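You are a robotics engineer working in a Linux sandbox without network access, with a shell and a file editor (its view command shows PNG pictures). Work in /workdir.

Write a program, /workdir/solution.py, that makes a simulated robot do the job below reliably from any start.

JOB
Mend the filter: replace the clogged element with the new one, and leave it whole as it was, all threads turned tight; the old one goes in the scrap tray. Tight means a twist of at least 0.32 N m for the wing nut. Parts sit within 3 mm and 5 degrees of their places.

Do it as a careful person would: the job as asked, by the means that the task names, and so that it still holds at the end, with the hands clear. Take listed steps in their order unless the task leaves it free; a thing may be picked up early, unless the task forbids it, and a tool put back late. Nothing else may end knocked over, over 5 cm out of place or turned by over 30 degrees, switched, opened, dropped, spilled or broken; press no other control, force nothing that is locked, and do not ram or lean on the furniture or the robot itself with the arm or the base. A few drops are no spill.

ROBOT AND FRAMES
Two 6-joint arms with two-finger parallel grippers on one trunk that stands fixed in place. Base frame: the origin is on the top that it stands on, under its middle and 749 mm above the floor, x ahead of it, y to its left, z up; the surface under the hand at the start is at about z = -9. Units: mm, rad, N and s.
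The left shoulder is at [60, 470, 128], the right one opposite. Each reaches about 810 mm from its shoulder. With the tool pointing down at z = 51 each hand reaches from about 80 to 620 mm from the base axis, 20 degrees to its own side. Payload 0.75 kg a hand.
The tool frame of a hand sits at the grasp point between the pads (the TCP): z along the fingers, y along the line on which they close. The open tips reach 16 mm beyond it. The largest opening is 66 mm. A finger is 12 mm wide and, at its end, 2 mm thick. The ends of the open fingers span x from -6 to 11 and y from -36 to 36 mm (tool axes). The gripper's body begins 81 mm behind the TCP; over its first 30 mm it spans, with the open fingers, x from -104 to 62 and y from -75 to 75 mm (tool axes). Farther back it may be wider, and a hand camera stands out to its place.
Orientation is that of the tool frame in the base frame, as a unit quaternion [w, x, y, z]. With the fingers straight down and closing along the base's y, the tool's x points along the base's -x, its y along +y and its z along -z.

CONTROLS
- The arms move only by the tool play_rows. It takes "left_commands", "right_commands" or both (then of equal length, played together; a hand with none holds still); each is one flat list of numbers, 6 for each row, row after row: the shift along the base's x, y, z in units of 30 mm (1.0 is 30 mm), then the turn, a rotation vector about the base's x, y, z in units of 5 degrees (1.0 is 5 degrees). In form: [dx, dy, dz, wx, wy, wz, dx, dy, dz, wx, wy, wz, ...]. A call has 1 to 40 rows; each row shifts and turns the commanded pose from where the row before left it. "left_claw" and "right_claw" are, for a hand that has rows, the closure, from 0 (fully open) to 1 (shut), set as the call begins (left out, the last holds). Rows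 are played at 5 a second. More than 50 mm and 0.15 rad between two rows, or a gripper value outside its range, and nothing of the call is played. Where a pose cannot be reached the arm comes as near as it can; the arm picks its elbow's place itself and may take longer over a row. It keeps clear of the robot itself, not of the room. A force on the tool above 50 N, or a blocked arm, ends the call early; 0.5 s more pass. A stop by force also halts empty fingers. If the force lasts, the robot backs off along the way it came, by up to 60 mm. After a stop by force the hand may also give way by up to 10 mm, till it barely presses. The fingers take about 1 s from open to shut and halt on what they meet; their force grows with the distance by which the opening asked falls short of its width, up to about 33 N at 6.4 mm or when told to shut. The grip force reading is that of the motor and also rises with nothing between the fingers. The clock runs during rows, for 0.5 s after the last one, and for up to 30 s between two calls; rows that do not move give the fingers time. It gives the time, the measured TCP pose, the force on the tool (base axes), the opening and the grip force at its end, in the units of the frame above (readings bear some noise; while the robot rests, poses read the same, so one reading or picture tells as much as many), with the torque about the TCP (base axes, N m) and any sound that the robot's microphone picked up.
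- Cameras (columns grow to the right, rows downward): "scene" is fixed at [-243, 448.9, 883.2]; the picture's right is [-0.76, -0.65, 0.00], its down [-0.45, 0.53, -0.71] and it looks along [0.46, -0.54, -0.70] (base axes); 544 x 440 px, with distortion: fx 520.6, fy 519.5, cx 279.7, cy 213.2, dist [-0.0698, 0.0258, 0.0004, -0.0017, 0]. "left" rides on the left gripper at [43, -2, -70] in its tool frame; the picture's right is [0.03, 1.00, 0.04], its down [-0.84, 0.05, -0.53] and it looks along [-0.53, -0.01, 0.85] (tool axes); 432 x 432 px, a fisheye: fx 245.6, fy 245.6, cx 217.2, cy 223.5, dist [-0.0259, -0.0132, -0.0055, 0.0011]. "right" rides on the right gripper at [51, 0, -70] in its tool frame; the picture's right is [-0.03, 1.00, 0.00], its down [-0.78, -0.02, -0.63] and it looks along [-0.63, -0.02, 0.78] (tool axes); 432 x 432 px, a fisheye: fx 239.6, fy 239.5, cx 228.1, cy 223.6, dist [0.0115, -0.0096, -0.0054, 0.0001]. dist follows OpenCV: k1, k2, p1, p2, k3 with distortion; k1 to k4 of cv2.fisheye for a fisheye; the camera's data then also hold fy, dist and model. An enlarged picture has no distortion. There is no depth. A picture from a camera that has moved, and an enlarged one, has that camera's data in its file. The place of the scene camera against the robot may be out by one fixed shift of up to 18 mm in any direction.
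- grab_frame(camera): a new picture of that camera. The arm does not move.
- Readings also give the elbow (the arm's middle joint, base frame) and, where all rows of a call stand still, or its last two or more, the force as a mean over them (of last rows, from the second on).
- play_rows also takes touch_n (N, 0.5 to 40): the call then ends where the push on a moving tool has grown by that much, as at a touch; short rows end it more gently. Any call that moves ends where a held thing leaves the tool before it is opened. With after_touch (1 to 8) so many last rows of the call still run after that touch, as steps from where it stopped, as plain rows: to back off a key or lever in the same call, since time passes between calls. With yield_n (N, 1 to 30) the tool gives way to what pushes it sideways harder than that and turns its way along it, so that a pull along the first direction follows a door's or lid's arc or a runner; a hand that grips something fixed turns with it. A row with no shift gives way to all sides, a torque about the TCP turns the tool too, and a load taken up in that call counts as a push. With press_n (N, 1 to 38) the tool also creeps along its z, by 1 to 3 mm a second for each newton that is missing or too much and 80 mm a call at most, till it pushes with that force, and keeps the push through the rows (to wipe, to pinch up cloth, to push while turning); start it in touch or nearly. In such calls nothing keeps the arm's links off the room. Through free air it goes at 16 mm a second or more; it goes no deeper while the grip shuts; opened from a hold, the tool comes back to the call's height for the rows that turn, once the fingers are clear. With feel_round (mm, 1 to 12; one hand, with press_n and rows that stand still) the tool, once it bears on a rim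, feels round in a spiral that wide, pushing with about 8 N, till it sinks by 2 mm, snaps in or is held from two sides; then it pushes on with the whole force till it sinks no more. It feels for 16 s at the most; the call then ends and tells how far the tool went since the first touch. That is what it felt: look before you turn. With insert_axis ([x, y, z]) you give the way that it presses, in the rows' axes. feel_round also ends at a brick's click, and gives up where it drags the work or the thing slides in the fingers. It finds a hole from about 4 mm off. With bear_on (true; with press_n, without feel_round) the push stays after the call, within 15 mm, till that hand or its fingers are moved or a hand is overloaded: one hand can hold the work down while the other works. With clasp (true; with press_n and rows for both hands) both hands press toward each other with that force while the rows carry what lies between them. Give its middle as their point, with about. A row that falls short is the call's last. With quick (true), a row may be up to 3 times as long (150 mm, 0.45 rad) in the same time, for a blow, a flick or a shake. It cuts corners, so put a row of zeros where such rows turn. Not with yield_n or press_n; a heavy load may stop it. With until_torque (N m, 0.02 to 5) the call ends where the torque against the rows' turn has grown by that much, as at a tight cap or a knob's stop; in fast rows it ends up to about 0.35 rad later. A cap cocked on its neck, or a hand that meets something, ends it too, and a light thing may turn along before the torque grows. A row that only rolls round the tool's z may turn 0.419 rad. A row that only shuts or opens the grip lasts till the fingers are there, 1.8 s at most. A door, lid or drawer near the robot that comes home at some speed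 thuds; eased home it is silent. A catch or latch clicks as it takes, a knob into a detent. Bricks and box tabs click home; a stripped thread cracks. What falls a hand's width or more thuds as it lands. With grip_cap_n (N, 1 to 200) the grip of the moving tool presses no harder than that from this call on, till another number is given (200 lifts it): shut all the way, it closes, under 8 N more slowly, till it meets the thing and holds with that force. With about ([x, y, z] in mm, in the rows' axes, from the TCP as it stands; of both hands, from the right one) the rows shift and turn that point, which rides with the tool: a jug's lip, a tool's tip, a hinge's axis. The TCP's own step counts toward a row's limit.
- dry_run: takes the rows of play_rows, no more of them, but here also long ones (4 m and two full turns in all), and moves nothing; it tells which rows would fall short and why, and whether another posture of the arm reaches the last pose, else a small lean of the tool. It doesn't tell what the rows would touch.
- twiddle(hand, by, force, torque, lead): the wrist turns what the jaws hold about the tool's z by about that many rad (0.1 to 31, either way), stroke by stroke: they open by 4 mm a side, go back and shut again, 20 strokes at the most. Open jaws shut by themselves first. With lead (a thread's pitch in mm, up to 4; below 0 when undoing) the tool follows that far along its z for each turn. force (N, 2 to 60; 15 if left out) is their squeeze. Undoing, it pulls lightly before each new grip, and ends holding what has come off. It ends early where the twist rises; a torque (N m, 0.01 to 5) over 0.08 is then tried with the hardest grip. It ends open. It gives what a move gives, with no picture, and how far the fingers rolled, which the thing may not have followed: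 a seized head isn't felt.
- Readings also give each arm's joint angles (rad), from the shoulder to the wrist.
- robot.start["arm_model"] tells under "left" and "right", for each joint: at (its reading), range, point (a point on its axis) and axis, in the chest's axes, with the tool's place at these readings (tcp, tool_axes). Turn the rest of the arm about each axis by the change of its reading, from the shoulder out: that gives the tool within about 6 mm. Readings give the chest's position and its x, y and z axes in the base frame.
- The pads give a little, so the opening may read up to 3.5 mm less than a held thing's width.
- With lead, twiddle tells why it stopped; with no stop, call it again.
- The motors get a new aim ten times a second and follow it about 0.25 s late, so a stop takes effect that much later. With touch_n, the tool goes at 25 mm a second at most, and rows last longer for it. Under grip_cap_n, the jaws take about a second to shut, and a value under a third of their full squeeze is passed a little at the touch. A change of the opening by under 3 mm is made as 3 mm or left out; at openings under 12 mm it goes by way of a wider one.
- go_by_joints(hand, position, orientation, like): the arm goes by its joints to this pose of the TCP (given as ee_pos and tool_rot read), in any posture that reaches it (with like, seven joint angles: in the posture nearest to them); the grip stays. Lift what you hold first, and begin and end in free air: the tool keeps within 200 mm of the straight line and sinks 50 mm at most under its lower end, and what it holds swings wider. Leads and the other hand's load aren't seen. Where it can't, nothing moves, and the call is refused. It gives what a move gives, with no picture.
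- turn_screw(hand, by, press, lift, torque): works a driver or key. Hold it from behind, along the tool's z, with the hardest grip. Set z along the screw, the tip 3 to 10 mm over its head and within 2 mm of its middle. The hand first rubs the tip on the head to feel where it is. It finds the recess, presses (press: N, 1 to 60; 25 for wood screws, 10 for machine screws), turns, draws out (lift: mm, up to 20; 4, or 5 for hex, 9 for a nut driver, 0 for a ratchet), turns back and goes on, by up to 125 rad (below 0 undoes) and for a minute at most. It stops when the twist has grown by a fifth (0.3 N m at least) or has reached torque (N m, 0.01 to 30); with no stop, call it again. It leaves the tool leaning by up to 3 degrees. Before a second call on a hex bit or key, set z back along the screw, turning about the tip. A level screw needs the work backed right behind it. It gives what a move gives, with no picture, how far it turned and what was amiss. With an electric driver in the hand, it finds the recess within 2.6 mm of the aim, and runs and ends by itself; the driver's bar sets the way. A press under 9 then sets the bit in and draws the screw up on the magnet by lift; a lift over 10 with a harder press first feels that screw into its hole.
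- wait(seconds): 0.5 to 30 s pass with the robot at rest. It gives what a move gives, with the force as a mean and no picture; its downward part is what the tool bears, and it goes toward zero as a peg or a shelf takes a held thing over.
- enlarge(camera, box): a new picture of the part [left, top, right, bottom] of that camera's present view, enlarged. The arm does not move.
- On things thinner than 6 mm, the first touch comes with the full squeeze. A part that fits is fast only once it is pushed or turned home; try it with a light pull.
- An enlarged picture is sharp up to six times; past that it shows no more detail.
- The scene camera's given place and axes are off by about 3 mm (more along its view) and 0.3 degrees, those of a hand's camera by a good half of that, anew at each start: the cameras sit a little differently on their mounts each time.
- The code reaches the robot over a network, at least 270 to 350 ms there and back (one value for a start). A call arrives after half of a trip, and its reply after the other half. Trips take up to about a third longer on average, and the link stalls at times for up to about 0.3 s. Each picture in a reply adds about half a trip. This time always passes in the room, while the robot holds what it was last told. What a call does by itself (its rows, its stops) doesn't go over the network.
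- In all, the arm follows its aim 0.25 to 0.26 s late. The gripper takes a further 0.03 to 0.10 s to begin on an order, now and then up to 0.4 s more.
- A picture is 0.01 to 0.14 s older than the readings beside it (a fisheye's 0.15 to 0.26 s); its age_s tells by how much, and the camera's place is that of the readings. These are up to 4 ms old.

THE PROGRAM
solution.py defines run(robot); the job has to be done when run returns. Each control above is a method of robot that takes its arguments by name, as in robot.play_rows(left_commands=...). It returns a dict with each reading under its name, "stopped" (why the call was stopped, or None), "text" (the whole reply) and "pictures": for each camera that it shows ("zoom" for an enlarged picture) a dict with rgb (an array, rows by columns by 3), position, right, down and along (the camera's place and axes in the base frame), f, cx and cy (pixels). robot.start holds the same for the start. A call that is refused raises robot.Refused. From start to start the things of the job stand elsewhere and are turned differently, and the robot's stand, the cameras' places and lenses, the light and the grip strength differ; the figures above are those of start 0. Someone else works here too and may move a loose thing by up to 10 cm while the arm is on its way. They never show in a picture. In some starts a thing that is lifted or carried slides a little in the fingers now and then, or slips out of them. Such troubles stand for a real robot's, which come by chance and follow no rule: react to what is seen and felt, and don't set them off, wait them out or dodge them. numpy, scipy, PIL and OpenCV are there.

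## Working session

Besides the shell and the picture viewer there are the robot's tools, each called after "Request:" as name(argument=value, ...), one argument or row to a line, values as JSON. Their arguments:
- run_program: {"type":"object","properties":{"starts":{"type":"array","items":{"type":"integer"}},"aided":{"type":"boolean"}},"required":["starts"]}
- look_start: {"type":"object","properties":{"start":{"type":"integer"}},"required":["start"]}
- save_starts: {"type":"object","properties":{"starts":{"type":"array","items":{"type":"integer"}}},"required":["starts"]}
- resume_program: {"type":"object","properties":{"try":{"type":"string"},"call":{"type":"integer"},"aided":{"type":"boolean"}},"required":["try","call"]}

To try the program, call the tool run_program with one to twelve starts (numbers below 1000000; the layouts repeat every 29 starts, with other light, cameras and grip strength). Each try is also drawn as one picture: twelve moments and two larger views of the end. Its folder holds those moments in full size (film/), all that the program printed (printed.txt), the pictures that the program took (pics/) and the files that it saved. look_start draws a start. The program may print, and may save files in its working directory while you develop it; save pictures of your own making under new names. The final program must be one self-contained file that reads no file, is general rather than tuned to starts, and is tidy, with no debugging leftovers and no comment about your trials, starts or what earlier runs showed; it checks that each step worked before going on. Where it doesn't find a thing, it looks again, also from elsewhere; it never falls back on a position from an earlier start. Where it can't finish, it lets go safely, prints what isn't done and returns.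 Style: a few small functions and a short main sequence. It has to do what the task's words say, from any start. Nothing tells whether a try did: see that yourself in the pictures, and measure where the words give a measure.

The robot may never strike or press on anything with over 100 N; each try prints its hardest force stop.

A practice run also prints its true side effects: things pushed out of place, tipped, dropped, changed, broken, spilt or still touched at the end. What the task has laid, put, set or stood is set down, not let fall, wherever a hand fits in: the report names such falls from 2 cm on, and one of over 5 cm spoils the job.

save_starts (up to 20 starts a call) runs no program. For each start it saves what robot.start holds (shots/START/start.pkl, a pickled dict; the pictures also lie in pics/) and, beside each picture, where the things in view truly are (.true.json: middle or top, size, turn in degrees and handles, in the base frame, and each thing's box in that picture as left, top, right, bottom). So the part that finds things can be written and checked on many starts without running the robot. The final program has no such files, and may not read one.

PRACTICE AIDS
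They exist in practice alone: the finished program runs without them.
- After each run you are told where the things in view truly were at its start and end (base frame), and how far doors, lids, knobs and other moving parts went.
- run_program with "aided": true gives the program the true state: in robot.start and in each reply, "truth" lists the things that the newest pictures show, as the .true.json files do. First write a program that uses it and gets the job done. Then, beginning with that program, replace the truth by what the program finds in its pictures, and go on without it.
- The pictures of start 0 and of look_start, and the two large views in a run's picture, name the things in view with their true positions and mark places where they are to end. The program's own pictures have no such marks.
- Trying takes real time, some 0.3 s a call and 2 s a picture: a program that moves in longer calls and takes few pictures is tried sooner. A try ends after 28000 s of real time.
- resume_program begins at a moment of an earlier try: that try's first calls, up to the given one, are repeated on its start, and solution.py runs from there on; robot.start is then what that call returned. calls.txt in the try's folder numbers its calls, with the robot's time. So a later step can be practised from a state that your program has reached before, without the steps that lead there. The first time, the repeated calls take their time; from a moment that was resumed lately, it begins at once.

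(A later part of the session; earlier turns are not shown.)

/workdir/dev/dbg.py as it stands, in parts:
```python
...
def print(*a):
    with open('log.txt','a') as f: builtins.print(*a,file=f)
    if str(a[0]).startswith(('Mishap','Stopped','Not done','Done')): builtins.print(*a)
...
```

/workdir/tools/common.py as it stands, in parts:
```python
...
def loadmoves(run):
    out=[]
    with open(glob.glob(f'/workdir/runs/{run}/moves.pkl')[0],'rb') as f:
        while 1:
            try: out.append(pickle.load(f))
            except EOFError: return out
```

```bash
cd /workdir && for s in 5 9 18; do echo == $s; grep -n -E "TRUTH|tipped|Mishap|TEXT|~" runs/027_start$s/log.txt | cut -c1-170 | head -90; done
```

```text
== 5
47:Mishap the left arm does not reach [ 191. -140.  182.]
62:tipped 21.563669276472268
63:TRUTH sight ring 0 [('sight ring', [464.0, 333.0, 26.0], 90)]
65:    see27 sight ring~ 1.00 d [ 3.2  1.1 -6.5] seat [206.7 334.7  -6.5] tilt [0.3 0.1] hand [-194.6   98.1  339. ]
66:    see28 sight ring~~ 0.22 d [ 8.5  2.5 -1.6] seat [212.  336.1  -1.6] tilt [ 0. -0.] hand [-198.3  102.1  334.1]
68:    see30 sight ring~ 1.00 d [ 0.8 -0.2 -5.4] seat [204.3 333.4  -5.4] tilt [-0.1 -0. ] hand [  0.    0.1 137.2]
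69:    see31 sight ring~~ 0.17 d [-3.9  3.9  2.6] seat [199.6 337.5   2.6] tilt [-0.1 -0. ] hand [  5.8   2.5 129.2]
70:    see32 sight ring~ 1.00 d [-0.1 -0.8  0.2] seat [204.2 332.6  -5.2] tilt [0.  0.1] hand [  4.7   0.4 111.8]
71:    see33 sight ring~ 0.94 d [-0.  -0.6  0.6] seat [204.1 332.1  -4.6] tilt [-0.   0.2] hand [ 3.2  0.3 82.4]
74:    see34 sight ring~ 0.94 d [0.4 0.2 0.2] seat [204.  332.8  70.9] tilt [-0.3  0.3] hand [ 3.3  0.1 40.5]
76:    see35 sight ring~ 1.00 d [-2.3 -1.3 -0.6] seat [202.7 331.4  -4.5] tilt [ 0.7 -0.6] hand [ 2.8  3.5 88.3]
77:    see36 sight ring~ 0.99 d [ 1.  -1.5  0.3] seat [203.7 329.9  -4.3] tilt [ 0.4 -0.3] hand [75.9 -0.2 74.8]
78:    see37 sight ring~ 0.98 d [-0.4 -0.1  0.3] seat [203.4 329.8  -3.9] tilt [ 0.7 -0.7] hand [54.  -1.7 57.2]
82:tipped 7.024763291133164
83:TRUTH sight ring 1 []
85:    see39 sight ring~ 0.33 d [-8.6  7.6  0.1] seat [194.9 341.2   0.1] tilt [ 0.2 -0.1] hand [-182.7  103.9  330.6]
86:    see40 sight ring~~ 0.91 d [ 5.4  4.1 -4.2] seat [208.8 337.7  -4.2] tilt [ 1.2 -0.2] hand [-196.5  108.2  334.7]
88:    see42 sight ring~ 0.19 d [2.6 7.9 2.7] seat [206.  341.5   2.7] tilt [ 0.5 -0.2] hand [  0.9   8.9 129.6]
89:    see43 sight ring~~ 0.96 d [ 3.7  2.1 -4. ] seat [207.1 335.7  -4. ] tilt [ 0.1 -0. ] hand [ -1.9   3.8 136.3]
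90:    see44 sight ring~~ 1.00 d [ 0.  -0.5 -0.3] seat [207.2 335.2  -4.2] tilt [0.3 0. ] hand [ 4.1  0.3 98.8]
91:    see45 sight ring~~ 0.99 d [-0.3 -0.2  0.2] seat [206.9 335.   -4.1] tilt [ 0.2 -0.2] hand [ 3.9 -0.7 49.4]
94:    see46 sight ring~~ 0.99 d [ 0.1 -0.6  0.1] seat [203.5 331.3  70.9] tilt [-0.4  0.3] hand [ 3.8 -0.  26.1]
96:    see47 sight ring~~ 0.90 d [-1.5  0.7 -0.2] seat [204.8 333.3  -3.9] tilt [0.3 0. ] hand [ 0.8  1.8 57.2]
97:    see48 sight ring~~ 0.89 d [ 0.7 -2.3  0.2] seat [205.5 331.   -3.6] tilt [1.1 0.1] hand [63.8 -0.1 66.3]
98:    see49 sight ring~~ 0.87 d [-0.7 -0.3  0.9] seat [204.9 330.7  -2.7] tilt [1.4 0. ] hand [27.8 -0.6 35.9]
102:tipped 23.78681452635638
103:TRUTH sight ring 2 [('sight ring', [470.0, 333.0, 26.0], 90)]
105:    see51 sight ring~ 1.00 d [10.2  0.9 -6.6] seat [213.7 334.5  -6.6] tilt [0.2 0.1] hand [-201.4  102.3  338.5]
106:    see52 sight ring~~ 0.17 d [17.3  6.3  0. ] seat [220.8 339.9   0. ] tilt [-0.1 -0. ] hand [-204.6  110.6  331.9]
108:    see54 sight ring~ 1.00 d [ 7.9 -0.6 -5.1] seat [211.4 333.   -5.1] tilt [0.1 0. ] hand [ -6.7   3.3 137.4]
109:    see55 sight ring~~ 0.26 d [3.3 2.9 4. ] seat [206.8 336.5   4. ] tilt [0.7 0.6] hand [ -1.3   5.  128.3]
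110:    see56 sight ring~ 1.00 d [-0.4 -0.9  0.3] seat [211.  332.1  -4.7] tilt [0.1 0.1] hand [  3.9  -1.2 111.4]
111:    see57 sight ring~ 0.99 d [0.1 0.  0.6] seat [211.  332.1  -4.2] tilt [-0.   0.2] hand [ 3.9 -0.9 83.1]
114:    see58 sight ring~ 0.90 d [-0.4 -0.9  0.1] seat [202.6 332.2  69.6] tilt [-0.2 -0.1] hand [ 4.2 -0.1 41.4]
116:    see59 sight ring~ 1.00 d [-1.1  2.  -1.8] seat [206.9 334.2  -4.5] tilt [ 0.5 -0.6] hand [ 1.4 -0.5 89.2]
117:    see60 sight ring~ 0.98 d [ 0.7 -1.8  0.1] seat [207.6 332.5  -4.4] tilt [ 0.4 -0.1] hand [78.6 -1.6 76.1]
118:    see61 sight ring~ 0.99 d [ 0.  -0.   0.4] seat [207.6 332.4  -4. ] tilt [ 0.6 -0.9] hand [54.9 -0.5 56.8]
122:tipped 6.2428010361619375
123:TRUTH sight ring 3 []
125:    see63 sight ring~ 0.27 d [-8.   6.4 -0.1] seat [195.4 340.   -0.1] tilt [ 0.4 -0.1] hand [-180.8  102.4  331.3]
126:    see64 sight ring~~ 0.96 d [ 6.2  2.6 -4.7] seat [209.7 336.2  -4.7] tilt [ 1.3 -0.3] hand [-194.9  106.7  335.9]
128:    see66 sight ring~ 0.17 d [-2.7 11.8  0.1] seat [200.8 345.4   0.1] tilt [ 0.1 -0.1] hand [  5.8  10.6 132.1]
129:    see67 sight ring~~ 0.98 d [ 4.7  1.6 -4. ] seat [208.1 335.2  -4. ] tilt [ 0.2 -0. ] hand [ -4.4   3.2 136.2]
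151:tipped 18.96036702804799
152:TRUTH cover 0 [('filter cover', [490.0, 598.0, 26.0], 90)]
154:    see79 cover~ 0.98 d [ 7.5 -4.5 -1.1] seat [236.  599.1  -1.1] tilt [ 0.8 -0. ] hand [-81.6 342.9 332.9]
155:    see80 cover~~ 0.17 d [11.9  4.2 -1.2] seat [240.4 607.8  -1.2] tilt [0.1 0.1] hand [-80.7 352.6 333. ]
157:    see82 cover~ 1.00 d [ 7.2 -5.2 -5.5] seat [235.6 598.4  -5.5] tilt [ 1.5 -0.2] hand [ -4.   -7.5 136.8]
158:    see83 cover~~ 0.09 d [-4.1 -6.8 -0.4] seat [224.4 596.8  -0.4] tilt [ 0. -0.] hand [  7.2  -5.6 131.6]
159:    see84 cover~ 0.94 d [-0.3 -0.6  0.3] seat [235.3 597.8  -5.3] tilt [ 1.6 -0.2] hand [  4.9  -0.9 112.3]
160:    see85 cover~ 1.00 d [ 0.3 -0.2  0.2] seat [235.6 597.6  -5.1] tilt [ 1.2 -0.2] hand [ 3.8 -0.7 82.2]
163:    see86 cover~ 0.98 d [-0.2  0.1 -0.4] seat [229.  603.7  70.6] tilt [-0.8  0.1] hand [ 3.1 -0.  41.2]
165:    see87 cover~ 0.98 d [-0.6  2.4  0.2] seat [231.4 607.2  -5.4] tilt [-0.5  0.1] hand [ 3.7 -1.4 86.8]
166:    see88 cover~ 1.00 d [-0.7 -0.9 -0. ] seat [230.7 606.3  -5.4] tilt [ 1.3 -0.1] hand [77.3 -0.3 74.3]
167:    see89 cover~ 1.00 d [ 0.7 -0.   0.4] seat [231.3 606.3  -5. ] tilt [ 0.9 -0.2] hand [53.6  0.5 57. ]
171:tipped 3.0674029072277964
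172:TRUTH cover 1 [('filter cover', [492.0, 606.0, 4.0], 180)]
174:    see91 cover~ 0.55 d [-7.9 -8.7 -0.8] seat [220.6 594.9  -0.8] tilt [0.4 0.4] hand [-64.3 332.6 334.9]
175:    see92 cover~~ 0.95 d [ 5.9  4.4 -2.1] seat [234.4 608.   -2.1] tilt [-0.1 -0.6] hand [-69.1 351.  336.1]
177:    see94 cover~ 0.18 d [  5.2 -16.7   0.8] seat [233.7 586.9   0.8] tilt [ 0.1 -0.1] hand [  0.6 -17.6 131.2]
178:    see95 cover~~ 0.92 d [ 5.   3.5 -6. ] seat [233.4 607.1  -6. ] tilt [ 0.2 -0. ] hand [ -5.1   1.8 137.9]
179:    see96 cover~~ 0.93 d [-0.1 -0.4  0.2] seat [233.3 606.7  -5.8] tilt [ 0.3 -0.2] hand [ 4.   0.6 92.1]
180:    see97 cover~~ 0.96 d [ 0.1 -0.3  0. ] seat [233.4 606.4  -5.7] tilt [ 0.3 -0.2] hand [ 4.6  0.2 40.1]
183:    see98 cover~~ 0.97 d [-0.4 -0.5 -0.5] seat [228.  604.   67.7] tilt [0.2 0.1] hand [ 3.1  0.  21.2]
185:    see99 cover~~ 0.93 d [0.6 0.2 0.9] seat [231.2 604.6  -5.4] tilt [0.4 0.1] hand [ 4.  -0.  42.5]
186:    see100 cover~~ 0.94 d [ 1.3 -1.2  0.2] seat [232.5 603.4  -5.1] tilt [ 0.  -0.6] hand [60.9 -1.2 62. ]
187:    see101 cover~~ 0.91 d [ 0.2 -0.8  0.1] seat [232.7 602.6  -5.1] tilt [-0.2 -0.8] hand [20.  -0.7 29.8]
191:tipped 20.189797419270235
192:TRUTH cover 2 [('filter cover', [492.0, 593.0, 26.0], 90)]
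194:    see103 cover~ 0.98 d [ 7.1 -7.6 -1.4] seat [235.6 596.   -1.4] tilt [ 1.3 -0.1] hand [-82.4 337.  336.7]
195:    see104 cover~~ 0.18 d [10.7 -0.2  1. ] seat [239.2 603.4   1. ] tilt [ 0.1 -0. ] hand [-81.5 345.2 334.2]
197:    see106 cover~ 1.00 d [ 4.7 -9.  -4.5] seat [233.2 594.6  -4.5] tilt [ 1.8 -0.3] hand [ -2.3  -8.6 135.8]
198:    see107 cover~~ 0.12 d [25.8 -0.7  0.9] seat [254.3 602.9   0.9] tilt [0.1 0. ] hand [-25.   -6.8 130.4]
199:    see108 cover~ 1.00 d [-0.  -0.2 -0.2] seat [233.1 594.4  -4.7] tilt [ 1.9 -0.2] hand [  4.1  -0.7 112.8]
200:    see109 cover~ 1.00 d [ 0.2 -0.4  0.1] seat [233.3 593.9  -4.6] tilt [ 1.7 -0.2] hand [ 3.2 -0.9 83.3]
203:    see110 cover~ 1.00 d [-0.5 -0.2 -1. ] seat [228.9 603.1  69.1] tilt [-1.7  0.2] hand [ 3.6 -0.1 42.1]
205:    see111 cover~ 1.00 d [0.2 0.8 0.5] seat [232.2 606.2  -5.3] tilt [-0.5 -0. ] hand [ 5.   0.3 87.6]
206:    see112 cover~ 1.00 d [-1.2 -0.  -0. ] seat [231.  606.2  -5.3] tilt [ 1.1 -0.2] hand [79.6 -0.1 74.6]
207:    see113 cover~ 1.00 d [ 0.2 -0.8 -0.1] seat [231.2 605.4  -5.4] tilt [ 0.8 -0.1] hand [55.  -1.2 57. ]
211:tipped 2.0417202192228263
212:TRUTH cover 3 []
214:    see115 cover~ 0.56 d [-14.  -10.7  -1.2] seat [214.5 592.9  -1.2] tilt [0.5 0.4] hand [-60.7 328.6 334. ]
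215:    see116 cover~~ 0.95 d [ 0.2  2.7 -3.2] seat [228.7 606.4  -3.2] tilt [ 0.2 -0.1] hand [-65.5 347.6 335.9]
217:    see118 cover~ 0.18 d [10.7  9.7  1. ] seat [239.2 613.4   1. ] tilt [0.3 0.4] hand [-11.8   7.6 129.5]
218:    see119 cover~~ 0.92 d [-0.1  3.2 -8.9] seat [228.4 606.8  -8.9] tilt [ 0.2 -0.1] hand [  0.5   4.6 139.4]
240:tipped 0.8559470869141617
241:TRUTH wing nut 0 [('wing nut', [426.0, 325.0, 4.0], 103)]
243:    see131 wing nut~ 0.21 d [-8.8  4.8  1. ] seat [154.7 328.4   1. ] tilt [0.  0.2] hand [-152.1   69.   335.6]
244:    see132 wing nut~~ 0.60 d [ 2.9  3.  -1.6] seat [166.3 326.6  -1.6] tilt [-0.3 -0.2] hand [-163.    73.7  338.2]
246:    see134 wing nut~ 0.21 d [16.6 13.1  2.5] seat [180.  336.7   2.5] tilt [0.2 0. ] hand [ -8.9  17.5 129.9]
== 9
59:tipped 26.754764688536454
60:TRUTH new element 0 [('new element', [444.0, -601.0, 24.0], 90)]
62:    see27 new element~ 0.46 d [19.9 -0.  -1.3] seat [ 154.3 -524.5   -1.3] tilt [0.  0.2] hand [ -20.8 -291.   349.2]
63:    see28 new element~~ 0.24 d [16.8  2.9  2.4] seat [ 151.2 -521.6    2.4] tilt [-0.1 -0.2] hand [ -19.8 -287.1  345.2]
65:    see30 new element~ 0.29 d [20.5 -9.  -1.5] seat [ 154.9 -533.5   -1.5] tilt [-0.4  0.3] hand [-19.   12.1 134.1]
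66:    see31 new element~~ 0.15 d [23.5 -8.9 -4. ] seat [ 157.9 -533.4   -4. ] tilt [-0.7  0.3] hand [-21.6  13.4 136.6]
67:    see32 new element~ 0.63 d [ 0.1 -0.9 -0.5] seat [ 155.  -534.4   -2. ] tilt [-2.4  1.8] hand [  8.    9.5 116. ]
68:    see33 new element~ 0.54 d [ 0.1 -0.3  0. ] seat [ 155.1 -534.7   -2. ] tilt [-2.9  1.9] hand [ 6.   9.5 86.9]
71:    see34 new element~ 0.05 d [ 0.7  1.5 -1.1] seat [ 130.  -538.2   71.1] tilt [1.4 3.5] hand [ 2.3  6.8 43.9]
73:    see35 new element~ 0.28 d [ 7.8  3.9 -0.5] seat [ 141.8 -536.3   -1.8] tilt [ 0.1 -0.2] hand [ 4.5 -1.3 93.9]
74:Mishap the new element is not where it was expected
80:Mishap the fingers did not get round the sight ring
86:Mishap the fingers did not get round the cover
101:tipped 0.6548857614923449
102:TRUTH wing nut 0 [('new element', [435.0, -606.0, 24.0], 90), ('wing nut', [416.0, -209.0, 1.0], 103)]
104:    see47 wing nut~ 0.21 d [-1.3 16.  -0.5] seat [ 118.1 -123.5   -0.5] tilt [ 0. -0.] hand [-172.6   80.2  346.1]
105:    see48 wing nut~~ 0.57 d [13.1 12.2 -2.6] seat [ 132.5 -127.3   -2.6] tilt [-0.5  0.3] hand [-183.5   70.3  349.5]
107:    see50 wing nut~ 0.20 d [-4.  12.3  0.8] seat [ 115.4 -127.1    0.8] tilt [-0.1 -0. ] hand [ -1.7  26.3 130.7]
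108:    see51 wing nut~~ 0.53 d [ 8.9  7.9 -3.3] seat [ 128.3 -131.6   -3.3] tilt [-0.6 -0.1] hand [-10.3  15.8 135.2]
== 18
65:tipped 24.460223592866715
66:TRUTH new element 0 [('new element', [446.0, -601.0, 22.0], 90)]
68:    see30 new element~ 0.72 d [12.6 -3.5 -3.4] seat [ 147.1 -560.5   -3.4] tilt [-0.3  0. ] hand [ -33.2 -310.4  339.5]
69:    see31 new element~~ 0.39 d [11.  -2.  -1.6] seat [ 145.6 -558.9   -1.6] tilt [-0.1 -0.6] hand [ -32.7 -308.3  337.6]
71:    see33 new element~ 0.62 d [15.4 -3.4 -5.8] seat [ 150.  -560.4   -5.8] tilt [-1.2  1.3] hand [-15.7   2.7 136. ]
72:    see34 new element~~ 0.29 d [14.6 -3.4 -3.9] seat [ 149.2 -560.4   -3.9] tilt [0.4 1.1] hand [-15.    2.4 134.1]
73:    see35 new element~ 0.75 d [-1.1  0.7  1.5] seat [ 148.9 -559.7   -4.3] tilt [-0.7  0.5] hand [  5.8   0.  109.5]
74:    see36 new element~ 0.69 d [ 0.4 -0.6  0.3] seat [ 149.3 -560.2   -4.1] tilt [-1.4  1.2] hand [ 3.4  0.6 78. ]
77:TEXT 799.6 right heard: thud stopped in row 13 (right hand): the held thing left the tool; the commanded pose is now the measured one
78:Mishap stopped in row 13 (right hand): the held thing left the tool; the commanded pose is now the measured one
93:tipped 22.641665338625717
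94:TRUTH sight ring 0 [('sight ring', [462.0, -414.0, 22.0], 90)]
96:    see44 sight ring~ 0.44 d [-2.4  4.5 -1.4] seat [ 162.2 -372.5   -1.4] tilt [-0.2  0. ] hand [-144.2 -165.8  332.9]
97:    see45 sight ring~~ 0.19 d [11.1  1.2 -0.3] seat [ 175.7 -375.7   -0.3] tilt [ 0.  -0.1] hand [-153.9 -175.6  331.6]
99:    see47 sight ring~ 1.00 d [-0.1  5.5 -4.4] seat [ 164.5 -371.5   -4.4] tilt [-0.1 -0. ] hand [  0.9   4.2 135.6]
100:    see48 sight ring~~ 0.18 d [-6.7  7.2  2.6] seat [ 157.9 -369.7    2.6] tilt [-0.1 -0. ] hand [  7.2   6.8 128.5]
101:    see49 sight ring~ 1.00 d [-0.1 -0.2  0.8] seat [ 164.4 -371.6   -3.6] tilt [-0.1  0.1] hand [  3.7  -0.5 109.7]
102:    see50 sight ring~ 0.99 d [ 0.4 -0.1  0.4] seat [ 164.8 -371.7   -3.2] tilt [-0.3  0.2] hand [ 3.9 -0.6 78.6]
105:    see51 sight ring~ 0.89 d [0.  0.7 0.2] seat [ 165.2 -376.2   69.1] tilt [ 0.2 -0.1] hand [ 3.3 -0.1 38.9]
107:    see52 sight ring~ 0.98 d [-1.1 -2.2 -0.3] seat [ 164.1 -377.9   -3.4] tilt [ 0.6 -0.3] hand [ 3.3  2.3 83.3]
108:    see53 sight ring~ 0.91 d [ 4.7 -1.9  2.1] seat [ 168.9 -379.8   -1.3] tilt [-0.2  0. ] hand [70.7 -2.8 76.2]
109:    see54 sight ring~ 0.93 d [-0.3  0.5  0.4] seat [ 168.5 -379.3   -0.8] tilt [0.  0.1] hand [51.2 -0.8 53.7]
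113:tipped 7.753326045631528
114:TRUTH sight ring 1 []
116:    see56 sight ring~ 0.24 d [-14.4   1.7   1.2] seat [ 150.1 -375.3    1.2] tilt [ 0.3 -0.1] hand [-132.6 -155.6  332.5]
117:    see57 sight ring~~ 0.53 d [-1.6  0.5 -1.4] seat [ 162.9 -376.5   -1.4] tilt [ 0.4 -0. ] hand [-142.9 -163.3  335.1]
119:    see59 sight ring~ 0.17 d [-10.6   2.1   0.2] seat [ 153.9 -374.9    0.2] tilt [ 0.1 -0.1] hand [ 10.6   3.6 132.4]
120:    see60 sight ring~~ 0.87 d [-0.9  1.6 -2.2] seat [ 163.6 -375.3   -2.2] tilt [0.  0.1] hand [  1.1   1.9 134.8]
121:    see61 sight ring~~ 0.90 d [ 0.4  0.5 -0.3] seat [ 164.1 -374.9   -2.5] tilt [ 0.1 -0. ] hand [ 4.3  1.1 96.9]
122:    see62 sight ring~~ 0.92 d [ 0.1 -0.1 -0.2] seat [ 164.1 -374.9   -2.7] tilt [0.1 0.3] hand [ 3.9  0.6 49.4]
125:    see63 sight ring~~ 0.89 d [-0.  -0.9 -0.6] seat [ 164.2 -377.    70.1] tilt [0.5 1.9] hand [ 3.3  0.6 27.2]
127:    see64 sight ring~~ 0.84 d [0.1 0.6 0.3] seat [ 164.9 -376.7   -2.5] tilt [-0.1 -0.1] hand [ 4.6  1.5 53.2]
128:    see65 sight ring~~ 0.75 d [-0.1  0.1 -1. ] seat [ 164.8 -376.7   -3.5] tilt [0.5 0.1] hand [85.3 -0.3 88.8]
129:    see66 sight ring~~ 0.72 d [ 0.3 -1.3  0.2] seat [ 165.1 -378.    -3.3] tilt [0.1 0.1] hand [85.4 -0.2 88.7]
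131:Mishap the fingers did not get round the sight ring
136:Mishap the cover is not where it was expected
150:TEXT 1685.7 right stops so far: 1, the hardest at 57 N stopped in row 3 (right hand): the force on the tool passed its limit at 57 N (the readings are from after the 
151:TEXT 1686.8 right stops so far: 1, the hardest at 57 N
152:Mishap stopped in row 3 (right hand): the force on the tool passed its limit at 57 N (the readings are from after the stop); the commanded pose is now the measured on
153:TEXT 1688.3 right stops so far: 1, the hardest at 57 N
154:TEXT 1690.2 right stops so far: 1, the hardest at 57 N
155:TEXT 1694.7 right stops so far: 1, the hardest at 57 N
```

```bash
cd /workdir && sed -n 72,90p runs/027_start9/log.txt | cut -c1-190; echo; sed -n 70,80p runs/027_start18/log.txt | cut -c1-190; sed -n 126,152p runs/027_start18/log.txt | cut -c1-190; ls runs/027_start18 runs/027_start18/pics | grep -v -E "zoom|right|left"; ls runs/027_start5/pics | grep scene; ls runs/027_start9/pics | grep scene
```

```text
    lower 3.9/2/0 2.2/2/0 -0.7/2/1 -1.9/2/0 -2.0/6/1 -2.2/8/2 -2.3/10/3
    see35 new element~ 0.28 d [ 7.8  3.9 -0.5] seat [ 141.8 -536.3   -1.8] tilt [ 0.1 -0.2] hand [ 4.5 -1.3 93.9]
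Mishap the new element is not where it was expected
plan sight ring right lean 0.00 cost 0.12 [ 325.3 -449.7   -2.5] [ 325.3 -449.7   -2.5]
room 105.11898020814318
    see36 sight ring 0.99 d [6.5 0.6 0.2] seat [  31.2 -378.6 -102.4] tilt [-1.5 -0.1] hand [-4.6  6.3 91.6]
    see37 sight ring 0.99 d [-0.5 -0.3 -0.4] seat [  30.7 -378.9 -102.9] tilt [-1.4 -0. ] hand [ 4.7  5.  52.8]
    lower 24.0/5/0 23.6/19/0
Mishap the fingers did not get round the sight ring
plan cover right lean 0.00 cost 0.00 [ 290.7 -344.6   -2.1] [ 290.7 -344.6   -2.1]
room 90.0
    see38 cover 0.97 d [5.8 3.7 0.4] seat [  -4.2 -270.4 -130. ] tilt [-1.2 -0.6] hand [-7.5  6.3 81.9]
    see39 cover 0.97 d [-1.1 -0.9 -0.8] seat [  -5.3 -271.2 -130.8] tilt [-1.2 -0.5] hand [ 4.5  6.1 37.6]
    lower 11.8/2/0 9.5/13/0 9.4/20/1
Mishap the fingers did not get round the cover
plan wing nut right lean 0.00 cost 0.00 [ 376.  -274.3   -4.1] [ 376.  -274.3   -4.1]
room 97.082439194738
    see40 wing nut 0.92 d [5.8 4.  0.3] seat [  81.2 -199.8 -145.7] tilt [-0.6 -0.2] hand [-6.9  8.2 89.3]
    see41 wing nut 0.88 d [-0.9 -0.7 -0.2] seat [  80.3 -200.5 -145.9] tilt [-0.6 -0.3] hand [-0.4  8.4 49.6]

    see32 new element 0.23 d [12.4 -2.  -0.2] seat [ 147.  -558.9  -33.7] tilt [0.1 0.6] hand [-12.4   3.1 130.4]
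    see33 new element~ 0.62 d [15.4 -3.4 -5.8] seat [ 150.  -560.4   -5.8] tilt [-1.2  1.3] hand [-15.7   2.7 136. ]
    see34 new element~~ 0.29 d [14.6 -3.4 -3.9] seat [ 149.2 -560.4   -3.9] tilt [0.4 1.1] hand [-15.    2.4 134.1]
    see35 new element~ 0.75 d [-1.1  0.7  1.5] seat [ 148.9 -559.7   -4.3] tilt [-0.7  0.5] hand [  5.8   0.  109.5]
    see36 new element~ 0.69 d [ 0.4 -0.6  0.3] seat [ 149.3 -560.2   -4.1] tilt [-1.4  1.2] hand [ 3.4  0.6 78. ]
    lower 20.1/3/1 14.8/3/1 9.6/2/1 7.1/3/1 4.2/3/1 1.7/4/1 -0.4/3/1
  shut t796 [-0.2  0.7 -1.7] q7 0.45 lag 0.001 Fz 1.9 T -0.04 w 52.5
TEXT 799.6 right heard: thud stopped in row 13 (right hand): the held thing left the tool; the commanded pose is now the measured one
Mishap stopped in row 13 (right hand): the held thing left the tool; the commanded pose is now the measured one
plan sight ring right lean 0.00 cost 0.00 [ 235.3 -284.8   -3.2] [ 235.3 -284.8   -3.2]
room 93.00537618869137
    lower 13.5/4/0 7.9/2/0 4.9/2/0 1.7/3/0 -1.0/4/0 -2.7/6/0 -2.8/12/0
    see64 sight ring~~ 0.84 d [0.1 0.6 0.3] seat [ 164.9 -376.7   -2.5] tilt [-0.1 -0.1] hand [ 4.6  1.5 53.2]
    see65 sight ring~~ 0.75 d [-0.1  0.1 -1. ] seat [ 164.8 -376.7   -3.5] tilt [0.5 0.1] hand [85.3 -0.3 88.8]
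    see66 sight ring~~ 0.72 d [ 0.3 -1.3  0.2] seat [ 165.1 -378.    -3.3] tilt [0.1 0.1] hand [85.4 -0.2 88.7]
    lower 235.5/1/0
Mishap the fingers did not get round the sight ring
plan cover right lean 0.00 cost 0.00 [ 349.8 -274.7   -2.1] [ 349.8 -274.7   -2.1]
room 98.2344135219425
    see67 cover 0.95 d [-0.3 -0.4 -0.1] seat [  54.1 -232.  -112.4] tilt [-0.1 -0.2] hand [ 4.4 -0.5 87.8]
    see68 cover 0.00 d [-2.6  2.7 -3.2] seat [  51.5 -229.3 -115.6] tilt [-0. -0.] hand [ 4.4  5.9 41.1]
Mishap the cover is not where it was expected
plan wing nut right lean 0.00 cost 0.00 [ 129.1 -153.5   -3.7] [ 129.1 -153.5   -3.7]
room 75.0
    see69 wing nut 0.77 d [-0.2  0.1 -1. ] seat [-166.5 -110.4 -126.6] tilt [ 0.  -0.4] hand [ 1.6 -0.6 90.2]
    see70 wing nut 0.73 d [0.  0.2 1.2] seat [-166.4 -110.2 -125.4] tilt [ 0.2 -0.1] hand [ 0.8 -0.7 46.1]
    lower 20.6/2/0 15.1/4/0 10.4/3/0 7.0/4/0 4.3/4/0 1.4/4/0 0.1/1/0
  shut t1580 [-0.3  0.1 -0.2] q7 -0.08 lag -0.004 Fz 3.4 T 0.06 w 16.3
    see71 wing nut 0.42 d [-0.2 -0.2 -0.6] seat [-181.8  -37.3  -53.8] tilt [0.9 0.2] hand [ 1.3 -0.1 18.3]
    lower 7.1/3/0 4.6/3/0 2.3/4/0 0.4/4/0 -1.5/5/1 -1.5/8/1 -1.3/12/2
    see72 wing nut 0.72 d [-0.1 -1.  -1.3] seat [-180.6  -36.  -125.9] tilt [-0.1  0.3] hand [ 0.4  0.7 53.4]
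    see73 wing nut 0.80 d [ 0.9  0.9 -1.5] seat [-179.7  -35.2   -4. ] tilt [0.2 0.3] hand [66.4  0.6 67.3]
    see74 wing nut 0.72 d [-0.1  0.7  0.4] seat [-179.9  -34.4   -3.5] tilt [0.2 0. ] hand [26.3  1.5 34.7]
    lower 11.2/4/0 6.8/5/0 3.4/5/0 0.4/4/0
  shut t1668 [-0.7 -0.2 -0.1] q7 0.07 lag -0.006 Fz 1.1 T -0.03 w 39.6
TEXT 1685.7 right stops so far: 1, the hardest at 57 N stopped in row 3 (right hand): the force on the tool passed its limit at 57 N (the readings are from after the stop); the commanded pos
TEXT 1686.8 right stops so far: 1, the hardest at 57 N
Mishap stopped in row 3 (right hand): the force on the tool passed its limit at 57 N (the readings are from after the stop); the commanded pose is now the measured one
runs/027_start18:
calls.txt
film
film.png
log.txt
moves.pkl
pics
printed.txt
seen.pkl
solution.py
views.pkl

runs/027_start18/pics:
000_scene.json
000_scene.png
380_scene.json
380_scene.png
517_scene.json
517_scene.png
614_scene.json
614_scene.png
000_scene.json
000_scene.png
1033_scene.json
1033_scene.png
1137_scene.json
1137_scene.png
1283_scene.json
1283_scene.png
374_scene.json
374_scene.png
488_scene.json
488_scene.png
581_scene.json
581_scene.png
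684_scene.json
684_scene.png
836_scene.json
836_scene.png
946_scene.json
946_scene.png
000_scene.json
000_scene.png
360_scene.json
360_scene.png
719_scene.json
719_scene.png
```

```bash
cd /workdir/tools && python3 -B - <<'E'
from common import *
np.set_printoptions(precision=2,suppress=True,linewidth=220)
for run,lo,hi in (('027_start9',640,1000),('027_start18',1300,1420),('027_start18',1660,1700)):
    M=loadmoves(run)
    print(run,len(M),M[-1]['t'])
    for m in M:
        if lo<=m['t']<=hi and 'lower' not in m['names'][:2]:
            print('%4.0f'%m['t'],'/'.join(n[:6] for n in m['names'][:3] if n!='move').ljust(14)[:14],m['tool'][:3,3].round(),'err',(m['tool']-m['target'])[:3,3].round(1) if m['target'] is not None else '',m['q'],np.round(m['F']))
E
```

```text
027_start9 544 1456.3
 641 travel/study   [ 430. -602.  235.] err [-1.9 -6.3  0.9] [-0.29 -0.38  0.    2.2   2.98 -0.43 -3.04] [ 5. 17. -9.]
 651 travel/study   [ 426. -589.  232.] err [-1.6 -1.1 -2.1] [-0.09 -0.27  0.    2.02  2.56 -0.87  0.82] [-7. -0. -3.]
 656 travel/study   [ 428. -590.   71.] err [ 1.3 -1.7  1.1] [-0.09 -0.01  0.    2.36  1.94 -0.43  1.57] [ 1. -0.  3.]
 672 rise/let_go    [ 433. -589.   37.] err [ 0.5 -0.   0.1] [-0.09  0.09  0.    2.39  1.56 -0.37  1.97] [-1. -0. -1.]
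 673 claw/let_go/st [ 434. -588.   38.] err  [-0.09  0.09 -0.    2.39  1.53 -0.37  1.99] [3. 1. 0.]
 677 rise/study     [ 434. -587.  110.] err [-0.   0.5  2.5] [-0.09 -0.1  -0.    2.31  2.13 -0.46  1.35] [-1. -0. -4.]
 680 travel/overvi  [ 433. -586.  199.] err [-1.3  1.8  1.1] [-0.08 -0.25 -0.    2.14  2.48 -0.7   0.93] [ 0.  1. -6.]
 693 travel/overvi  [ 270. -349.  330.] err [19.4  3.8 -0.1] [ 0.59 -0.39  0.    1.63  3.01 -1.83 -3.05] [-3. -4. -6.]
 696 travel/overvi  [ 269. -351.  332.] err [18.6  1.6  2.5] [ 0.59 -0.39  0.    1.63  3.01 -1.83 -3.05] [ 1.  2. -1.]
 705 travel/study   [ 433. -601.  199.] err [-2.1 -5.5  0.9] [-0.28  0.12  0.    1.53  3.02 -1.51 -3.05] [-7.  3. -4.]
 709 travel/study   [ 434. -603.  131.] err [-1.  -8.3  2.8] [-0.29  0.17 -0.    1.71  3.02 -1.29 -3.05] [ 2. -0.  3.]
 714 travel/pick    [ 435. -603.  198.] err [ 0.5 -0.1  0.5] [-0.29  0.13  0.    1.53  3.02 -1.5  -3.06] [-0.  0. -5.]
 716 travel/pick    [ 455. -613.  199.] err [-2.8 -6.8  1.5] [-0.29  0.21 -0.    1.42  3.02 -1.54 -2.77] [-9.  2. -4.]
 721 travel/pick    [ 457. -613.  112.] err [-1.4 -7.2  1.8] [-0.29  0.26  0.    1.63  3.02 -1.27 -2.77] [1. 0. 4.]
 724 travel/pick    [ 456. -614.   83.] err [-2.5 -6.7  0.2] [-0.3   0.3   0.    1.68  3.02 -1.19 -2.78] [ 2. -1.  4.]
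 727 settle/pick    [ 456. -614.   81.] err [-2.7 -6.2  0.1] [-0.3   0.3   0.    1.69  3.02 -1.17 -2.79] [-1. -0.  2.]
 728 settle/pick    [ 456. -613.   80.] err [-2.5 -6.  -0.6] [-0.29  0.3  -0.    1.69  3.02 -1.18 -2.79] [-8.  1. -0.]
 730 settle/pick    [ 455. -613.   80.] err [-2.9 -5.8 -0.6] [-0.29  0.3   0.    1.69  3.02 -1.18 -2.79] [-6.  1. -2.]
 731 settle/pick    [ 455. -613.   80.] err [-2.9 -5.8 -0.6] [-0.29  0.3   0.    1.69  3.02 -1.18 -2.79] [-5.  1. -3.]
 733 settle/pick    [ 457. -614.   80.] err [-1.4 -6.4 -0.5] [-0.29  0.3   0.    1.69  3.02 -1.17 -2.78] [-2.  0. -2.]
 734 settle/pick    [ 456. -613.   80.] err [-2.  -6.  -0.5] [-0.3   0.3  -0.    1.69  3.02 -1.18 -2.79] [-2.  0. -2.]
 736 settle/pick    [ 456. -613.   80.] err [-2.8 -5.7 -0.8] [-0.29  0.3   0.    1.69  3.02 -1.18 -2.79] [-2.  0. -5.]
 737 settle/pick    [ 457. -614.   81.] err [-1.5 -6.2  0.4] [-0.3   0.3   0.    1.69  3.02 -1.17 -2.79] [ 3.  0. -3.]
 739 settle/pick    [ 457. -614.   83.] err [-1.1 -6.4  1.8] [-0.29  0.3  -0.    1.68  3.02 -1.18 -2.79] [-9.  3. -0.]
 740 settle/pick    [ 457. -614.   81.] err [-1.4 -6.3  0.5] [-0.29  0.3  -0.    1.69  3.02 -1.18 -2.79] [ 6. -2.  0.]
 742 settle/pick    [ 456. -614.   81.] err [-2.  -6.2  0.4] [-0.3   0.3   0.    1.69  3.02 -1.18 -2.79] [-1.  1. -1.]
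 743 settle/pick    [ 457. -614.   81.] err [-1.7 -6.2  0.4] [-0.3   0.3  -0.    1.69  3.02 -1.18 -2.79] [ 5. -2.  1.]
 762 settle/pick    [ 456. -613.   40.] err [-2.2 -5.9  0.5] [-0.3   0.36  0.    1.75  3.02 -1.05 -2.78] [-4.  1.  0.]
 763 settle/pick    [ 456. -613.   40.] err [-2.7 -5.7  0.6] [-0.29  0.36  0.    1.75  3.02 -1.06 -2.79] [-8.  2.  0.]
 765 settle/pick    [ 456. -613.   39.] err [-2.4 -5.9  0.4] [-0.3   0.36  0.    1.75  3.02 -1.06 -2.79] [-8.  3. -0.]
 766 settle/pick    [ 456. -613.   40.] err [-1.9 -6.   1.2] [-0.3   0.36  0.    1.75  3.02 -1.06 -2.78] [-8.  2. -1.]
 768 settle/pick    [ 457. -614.   39.] err [-1.5 -6.2 -0.3] [-0.3   0.36 -0.    1.75  3.02 -1.05 -2.79] [-1.  1.  2.]
 769 settle/pick    [ 457. -614.   39.] err [-1.7 -6.2 -0.2] [-0.3   0.36 -0.    1.75  3.02 -1.06 -2.78] [ 4. -2. -3.]
 770 settle/pick    [ 456. -613.   39.] err [-2.3 -5.8 -0.1] [-0.3   0.36  0.    1.75  3.02 -1.06 -2.79] [ 1. -1. -2.]
 772 settle/pick    [ 457. -613.   39.] err [-1.1 -6.1 -0.2] [-0.3   0.36  0.    1.75  3.02 -1.05 -2.78] [ 6. -2.  0.]
 774 settle/pick    [ 457. -613.   39.] err [-1.5 -5.9 -0.2] [-0.3   0.36  0.    1.75  3.02 -1.05 -2.79] [ 3. -1. -1.]
 775 settle/pick    [ 457. -613.   39.] err [-1.5 -5.9 -0.2] [-0.3   0.36  0.    1.75  3.02 -1.05 -2.79] [ 2. -1. -2.]
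 776 settle/pick    [ 457. -613.   39.] err [-1.5 -5.9 -0.2] [-0.3   0.36  0.    1.75  3.02 -1.05 -2.79] [ 2. -1. -2.]
 778 settle/pick    [ 456. -613.   39.] err [-2.  -5.9 -0.4] [-0.29  0.36 -0.    1.75  3.02 -1.05 -2.78] [ 4. -2. -3.]
 780 claw/seize/pic [ 454. -612.   39.] err  [-0.3   0.36  0.    1.75  3.02 -1.07 -2.79] [-4.  1.  0.]
 785 travel/bring   [ 453. -614.  224.] err [-1.2 -1.2 -0.7] [-0.3   0.22  0.    1.32  3.02 -1.65 -2.81] [-9.  4. -5.]
 794 travel/bring   [ 433. -600.  224.] err [ -4.9 -12.3  -0.5] [-0.28  0.12 -0.    1.46  3.02 -1.58  0.4 ] [ 8. -4.  1.]
 797 travel/bring   [ 433. -601.  113.] err [ -4.3 -12.6   1.7] [-0.28  0.17  0.    1.76  3.02 -1.22  0.4 ] [ 2. -0.  3.]
 800 settle/bring   [ 433. -600.  100.] err [ -4.4 -12.4   1.6] [-0.28  0.19 -0.    1.78  3.02 -1.18  0.4 ] [ 1. -0.  2.]
 801 settle/bring   [ 433. -600.   98.] err [ -4.  -12.5   0.3] [-0.28  0.19  0.    1.78  3.02 -1.18  0.4 ] [0. 1. 3.]
 803 settle/bring   [ 433. -600.   98.] err [ -4.4 -12.3  -0.3] [-0.28  0.19  0.    1.79  3.02 -1.17  0.4 ] [ 9. -2. -1.]
 804 settle/bring   [ 433. -600.   98.] err [ -4.4 -12.3  -0.3] [-0.28  0.19  0.    1.79  3.02 -1.17  0.4 ] [-1.  0. -3.]
 806 settle/bring   [ 433. -600.   98.] err [ -4.4 -12.3  -0.3] [-0.28  0.19  0.    1.79  3.02 -1.17  0.4 ] [-4.  1. -4.]
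 807 settle/bring   [ 433. -600.   98.] err [ -4.4 -12.3  -0.3] [-0.28  0.19  0.    1.79  3.02 -1.17  0.4 ] [-4.  1. -4.]
 809 settle/bring   [ 433. -600.   98.] err [ -4.4 -12.3  -0.3] [-0.28  0.19  0.    1.79  3.02 -1.17  0.4 ] [-6.  1. -3.]
 810 settle/bring   [ 433. -600.   98.] err [ -4.4 -12.3  -0.3] [-0.28  0.19  0.    1.79  3.02 -1.17  0.4 ] [-5.  1. -4.]
 812 settle/bring   [ 434. -601.   99.] err [ -2.9 -12.9   1.4] [-0.28  0.19 -0.    1.78  3.02 -1.18  0.4 ] [-4.  1. -1.]
 813 settle/bring   [ 434. -601.   98.] err [ -3.3 -12.9   0.1] [-0.28  0.19 -0.    1.79  3.02 -1.17  0.39] [ 8. -2. -1.]
 815 settle/bring   [ 433. -599.   98.] err [ -4.2 -11.   -0.1] [-0.28  0.19  0.    1.79  3.02 -1.17  0.4 ] [-4. -0. -3.]
 816 settle/bring   [ 434. -601.   98.] err [ -3.4 -12.8   0. ] [-0.28  0.19  0.    1.79  3.02 -1.17  0.39] [ 3.  0. -0.]
 854 rise/let_go    [ 436. -600.   39.] err [-0.5  0.1  0.3] [-0.28  0.28  0.    1.87  3.02 -0.98  0.39] [ 1. -1. -1.]
 856 claw/let_go/pl [ 437. -601.   39.] err  [-0.28  0.28 -0.    1.87  3.02 -0.98  0.39] [ 2. -0. -0.]
 859 rise/place     [ 436. -601.   90.] err [-0.4 -0.3 -0.2] [-0.28  0.2   0.    1.8   3.02 -1.13  0.37] [ 1.  0. -6.]
 862 rise/let_go    [ 436. -601.   90.] err [-0.6  0.5  0.3] [-0.28  0.2  -0.    1.8   3.02 -1.14  0.37] [-6.  2. -1.]
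 864 claw/let_go/ru [ 436. -601.   90.] err  [-0.28  0.2   0.    1.8   3.02 -1.14  0.37] [-7.  2. -2.]
 868 rise/run       [ 436. -601.  169.] err [ 0.6 -0.5 -0.6] [-0.28  0.13 -0.    1.62  3.02 -1.38  0.35] [-1.  1. -4.]
 870 travel/overvi  [ 437. -602.  196.] err [ 0.6 -0.3 -2. ] [-0.28  0.12  0.    1.54  3.02 -1.47  0.35] [ 0. -0. -5.]
 883 travel/overvi  [ 271. -349.  328.] err [20.9  3.8 -1.8] [ 0.59 -0.38  0.    1.63  3.01 -1.83 -3.06] [-2. -3. -4.]
 886 travel/overvi  [ 268. -350.  331.] err [18.2  2.2  1.5] [ 0.59 -0.39 -0.    1.63  3.01 -1.83 -3.06] [ 1. -0. -1.]
 901 travel/overvi  [ 271. -348.  329.] err [20.5  4.4 -1.5] [ 0.59 -0.38 -0.    1.63  3.01 -1.83  2.16] [-3. -2. -3.]
 904 travel/overvi  [ 268. -350.  331.] err [18.2  2.7  1.4] [ 0.59 -0.39  0.    1.63  3.01 -1.83  2.15] [-0.  2. -2.]
 909 travel/pick    [ 330. -456.  198.] err [ 1.3 -7.7  0.3] [ 0.11 -0.28  0.    1.99  3.02 -1.46  2.95] [1. 0. 3.]
 913 travel/pick    [ 329. -453.   89.] err [ 0.6 -4.6  0.6] [ 0.12 -0.17  0.    2.26  3.01 -1.08  2.97] [ 2. -2.  3.]
 918 travel/pick    [ 328. -456.  198.] err [-0.9 -2.3  0.1] [ 0.12 -0.29  0.    2.    3.01 -1.46  2.95] [-0.  0. -4.]
 934 travel/pick    [ 335. -459.  198.] err [-0.1 -9.7 -0.1] [ 0.1  -0.27  0.    1.98  3.02 -1.46 -3.05] [-5. -1. -3.]
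 940 travel/pick    [ 336. -453.   50.] err [ 0.8 -3.8  0.2] [ 0.12 -0.07 -0.    2.31  3.01 -0.93 -3.05] [ 1. -0.  3.]
 942 settle/pick    [ 335. -455.   48.] err [ 0.7 -6.3  0.7] [ 0.11 -0.07 -0.    2.31  3.01 -0.92 -3.05] [1. 1. 3.]
 943 settle/pick    [ 335. -455.   48.] err [ 0.6 -6.2  0.1] [ 0.11 -0.07  0.    2.32  3.01 -0.91 -3.06] [-2. -0.  1.]
 945 settle/pick    [ 335. -455.   47.] err [ 0.1 -6.3 -0.3] [ 0.11 -0.07 -0.    2.32  3.01 -0.92 -3.06] [-4. -1. -2.]
 946 settle/pick    [ 335. -455.   47.] err [ 0.1 -6.3 -0.3] [ 0.11 -0.07 -0.    2.32  3.01 -0.92 -3.06] [-0. -0. -2.]
 948 settle/pick    [ 335. -455.   47.] err [ 0.1 -6.3 -0.3] [ 0.11 -0.06  0.    2.31  3.01 -0.92 -3.05] [-1. -1. -2.]
 949 settle/pick    [ 334. -456.   48.] err [-0.3 -6.4  0.7] [ 0.11 -0.07  0.    2.32  3.01 -0.92 -3.06] [ 0.  1. -4.]
 950 settle/pick    [ 336. -455.   47.] err [ 1.6 -6.2 -0.1] [ 0.11 -0.07 -0.    2.31  3.02 -0.91 -3.05] [-2.  1.  1.]
 952 settle/pick    [ 335. -455.   47.] err [ 0.4 -5.6  0. ] [ 0.11 -0.07  0.    2.31  3.01 -0.92 -3.05] [ 1. -1. -2.]
 954 settle/pick    [ 335. -456.   47.] err [ 0.6 -6.5  0. ] [ 0.11 -0.07 -0.    2.31  3.01 -0.91 -3.05] [-0.  2. -2.]
 955 settle/pick    [ 335. -456.   47.] err [ 0.6 -6.5  0. ] [ 0.11 -0.07 -0.    2.31  3.01 -0.91 -3.05] [-1.  0. -1.]
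 957 settle/pick    [ 335. -456.   47.] err [ 0.6 -6.5  0. ] [ 0.11 -0.07 -0.    2.31  3.01 -0.91 -3.05] [-1. -1. -1.]
 958 settle/pick    [ 335. -456.   47.] err [ 0.7 -6.5  0. ] [ 0.11 -0.07  0.    2.31  3.01 -0.91 -3.05] [ 2. -1. -1.]
 964 rise/let_go    [ 338. -455.   42.] err [-0.2 -0.1  0.2] [ 0.11 -0.05  0.    2.32  3.02 -0.89 -3.06] [-1. -0. -2.]
 965 claw/let_go/ru [ 338. -455.   42.] err  [ 0.11 -0.05 -0.    2.32  3.01 -0.89 -3.06] [-2.  0. -1.]
 970 rise/run       [ 339. -455.  122.] err [ 0.3 -0.5 -0.2] [ 0.12 -0.2  -0.    2.17  3.01 -1.18 -3.06] [-1. -0. -5.]
 973 travel/overvi  [ 337. -455.  197.] err [-1.6 -0.3 -0.7] [ 0.12 -0.27 -0.    1.98  3.01 -1.44 -3.06] [-1.  1. -6.]
 976 travel/overvi  [ 270. -350.  328.] err [19.9  2.8 -2.3] [ 0.59 -0.38  0.    1.64  3.01 -1.83 -3.06] [-2. -2. -4.]
 979 travel/overvi  [ 267. -350.  332.] err [17.   3.1  2.2] [ 0.6  -0.4   0.    1.63  3.01 -1.83 -3.06] [ 0.  0. -3.]
 994 travel/overvi  [ 272. -349.  330.] err [22.   3.5  0.1] [ 0.59 -0.38 -0.    1.62  3.01 -1.83  2.16] [-2. -2. -3.]
 998 travel/overvi  [ 269. -350.  332.] err [18.6  2.5  2.5] [ 0.59 -0.39 -0.    1.63  3.01 -1.83  2.15] [4. 3. 3.]
027_start18 588 1694.7
1304 travel/pick    [ 455. -419.  171.] err [-0.9  0.6 -2.8] [ 0.1   0.13  0.    1.61  0.07  1.37 -2.7 ] [ 0.  0. -5.]
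1312 travel/pick    [ 450. -422.  172.] err [ 0.1 -1.  -1.9] [ 0.12 -0.3   0.    2.35 -0.01  0.16  0.11] [ 6. -1.  1.]
1316 travel/pick    [ 447. -422.  117.] err [-2.9 -0.5 28.6] [ 0.12 -0.19  0.    2.45 -0.07 -0.02  0.18] [ 0. -0.  4.]
1318 travel/pick    [ 447. -423.  118.] err [-2.6 -1.6 77.8] [ 0.12 -0.19 -0.    2.45 -0.22 -0.03  0.32] [2. 1. 2.]
1321 settle/pick    [ 447. -421.  117.] err [-3.6  1.4 79. ] [ 0.12 -0.19  0.    2.45  0.13 -0.02 -0.01] [2. 0. 5.]
1323 settle/pick    [ 446. -420.  125.] err [-4.3  2.3 86.9] [ 0.12 -0.22  0.    2.44  0.16  0.01 -0.04] [ 0. -2.  4.]
1326 settle/pick    [ 445. -420.  125.] err [-4.7  1.9 86.5] [ 0.12 -0.22  0.    2.44  0.01  0.01  0.11] [-0.  0.  3.]
1329 settle/pick    [ 447. -419.  124.] err [-3.6  2.9 86.5] [ 0.12 -0.21  0.    2.44  0.12  0.02 -0.01] [ 1. -1.  4.]
1331 settle/pick    [ 446. -422.  125.] err [-3.8  0.7 86.8] [ 0.12 -0.21 -0.    2.44 -0.05  0.01  0.17] [0. 0. 4.]
1334 settle/pick    [ 446. -423.  124.] err [-4.5 -1.  86.5] [ 0.11 -0.22  0.    2.44 -0.04  0.01  0.17] [0. 1. 5.]
1337 settle/pick    [ 446. -424.  125.] err [-4.1 -1.7 87.5] [ 0.11 -0.22  0.    2.44 -0.14  0.01  0.27] [0. 0. 4.]
1340 settle/pick    [ 446. -425.  124.] err [-3.8 -2.2 86.1] [ 0.12 -0.21 -0.    2.44 -0.22  0.01  0.33] [0. 0. 4.]
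1342 settle/pick    [ 445. -423.  125.] err [-4.8 -1.1 87. ] [ 0.11 -0.22  0.    2.44 -0.05  0.01  0.18] [0. 0. 3.]
1345 settle/pick    [ 446. -423.  124.] err [-3.8 -0.4 86.2] [ 0.11 -0.21 -0.    2.44 -0.02  0.01  0.15] [0. 0. 4.]
1347 settle/pick    [ 447. -426.  125.] err [-3.7 -3.3 87. ] [ 0.12 -0.22  0.    2.44 -0.32  0.01  0.44] [1. 0. 4.]
1358 settle/pick    [ 433. -431.  144.] err [-17.3  -8.9 106.3] [ 0.16 -0.3  -0.    2.4  -0.45  0.23 -3.05] [ 0. -0.  3.]
1412 rise/let_go    [ 444. -425.  260.] err [-1.2 -0.2  6. ] [ 0.14 -0.41 -0.    2.11 -0.09  0.55  3.05] [-1. -1. -4.]
1414 claw/let_go/ru [ 444. -425.  259.] err  [ 0.14 -0.41  0.    2.11 -0.09  0.55  3.05] [ 1. -1. -5.]
1415 rise/run       [ 443. -424.  260.] err [ -0.4   0.5 -79.6] [ 0.14 -0.41 -0.    2.11 -0.07  0.55  3.05] [ 0. -0. -5.]
027_start18 588 1694.7
1660 settle/pick    [113. -88.  18.] err [-1.2 -0.4 -0.4] [ 1.42  0.14 -0.    2.58  0.02 -0.51  0.08] [ 0. -1.  4.]
1662 settle/pick    [115. -88.  18.] err [ 0.6 -0.6 -0.6] [ 1.42  0.14  0.    2.58  0.03 -0.51  0.07] [-1. -3.  2.]
1663 settle/pick    [115. -87.  20.] err [0.9 0.5 0.9] [ 1.42  0.14  0.    2.58  0.04 -0.51  0.07] [ 1.  2. -1.]
1665 settle/pick    [113. -87.  19.] err [-1.4  1.3  0.8] [ 1.42  0.14 -0.    2.58  0.01 -0.52  0.08] [-2.  0.  3.]
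1666 settle/pick    [114. -88.  18.] err [-0.5 -0.4 -0.2] [ 1.42  0.14 -0.    2.58  0.02 -0.51  0.08] [ 0.  3. -2.]
1668 claw/seize/pic [113. -88.  19.] err  [ 1.42  0.14 -0.    2.58  0.02 -0.51  0.07] [-1.  4.  1.]
1671 travel/study   [116. -91. 116.] err [  3.   -3.4 -68.9] [ 1.41 -0.21  0.    2.49  0.2  -0.05 -0.11] [-1.  0. -6.]
1682 travel/study   [110. -81. 120.] err [ -0.1   7.6 -64.8] [ 1.59 -0.1  -0.    2.2   2.61 -0.65  1.11] [-0.  2. -4.]
1684 travel/study   [107. -78.  21.] err [ -2.6  11.4 -49.9] [ 1.6   0.14 -0.    2.34  1.95 -0.37  1.83] [1. 2. 3.]
1688 rise/let_go    [106. -72.  15.] err [-0.8 -0.3  1.3] [ 1.6   0.17  0.    2.33  1.87 -0.37  1.96] [ 1.  6. -6.]
1690 claw/let_go/ru [105. -73.  15.] err  [ 1.6   0.17  0.    2.33  1.88 -0.37  1.94] [-0.  3. -5.]
1695 rise/run       [103. -76.  97.] err [-2.1 -3.1  2. ] [ 1.61 -0.05 -0.    2.24  2.47 -0.55  1.31] [ 0.  0. -5.]
```

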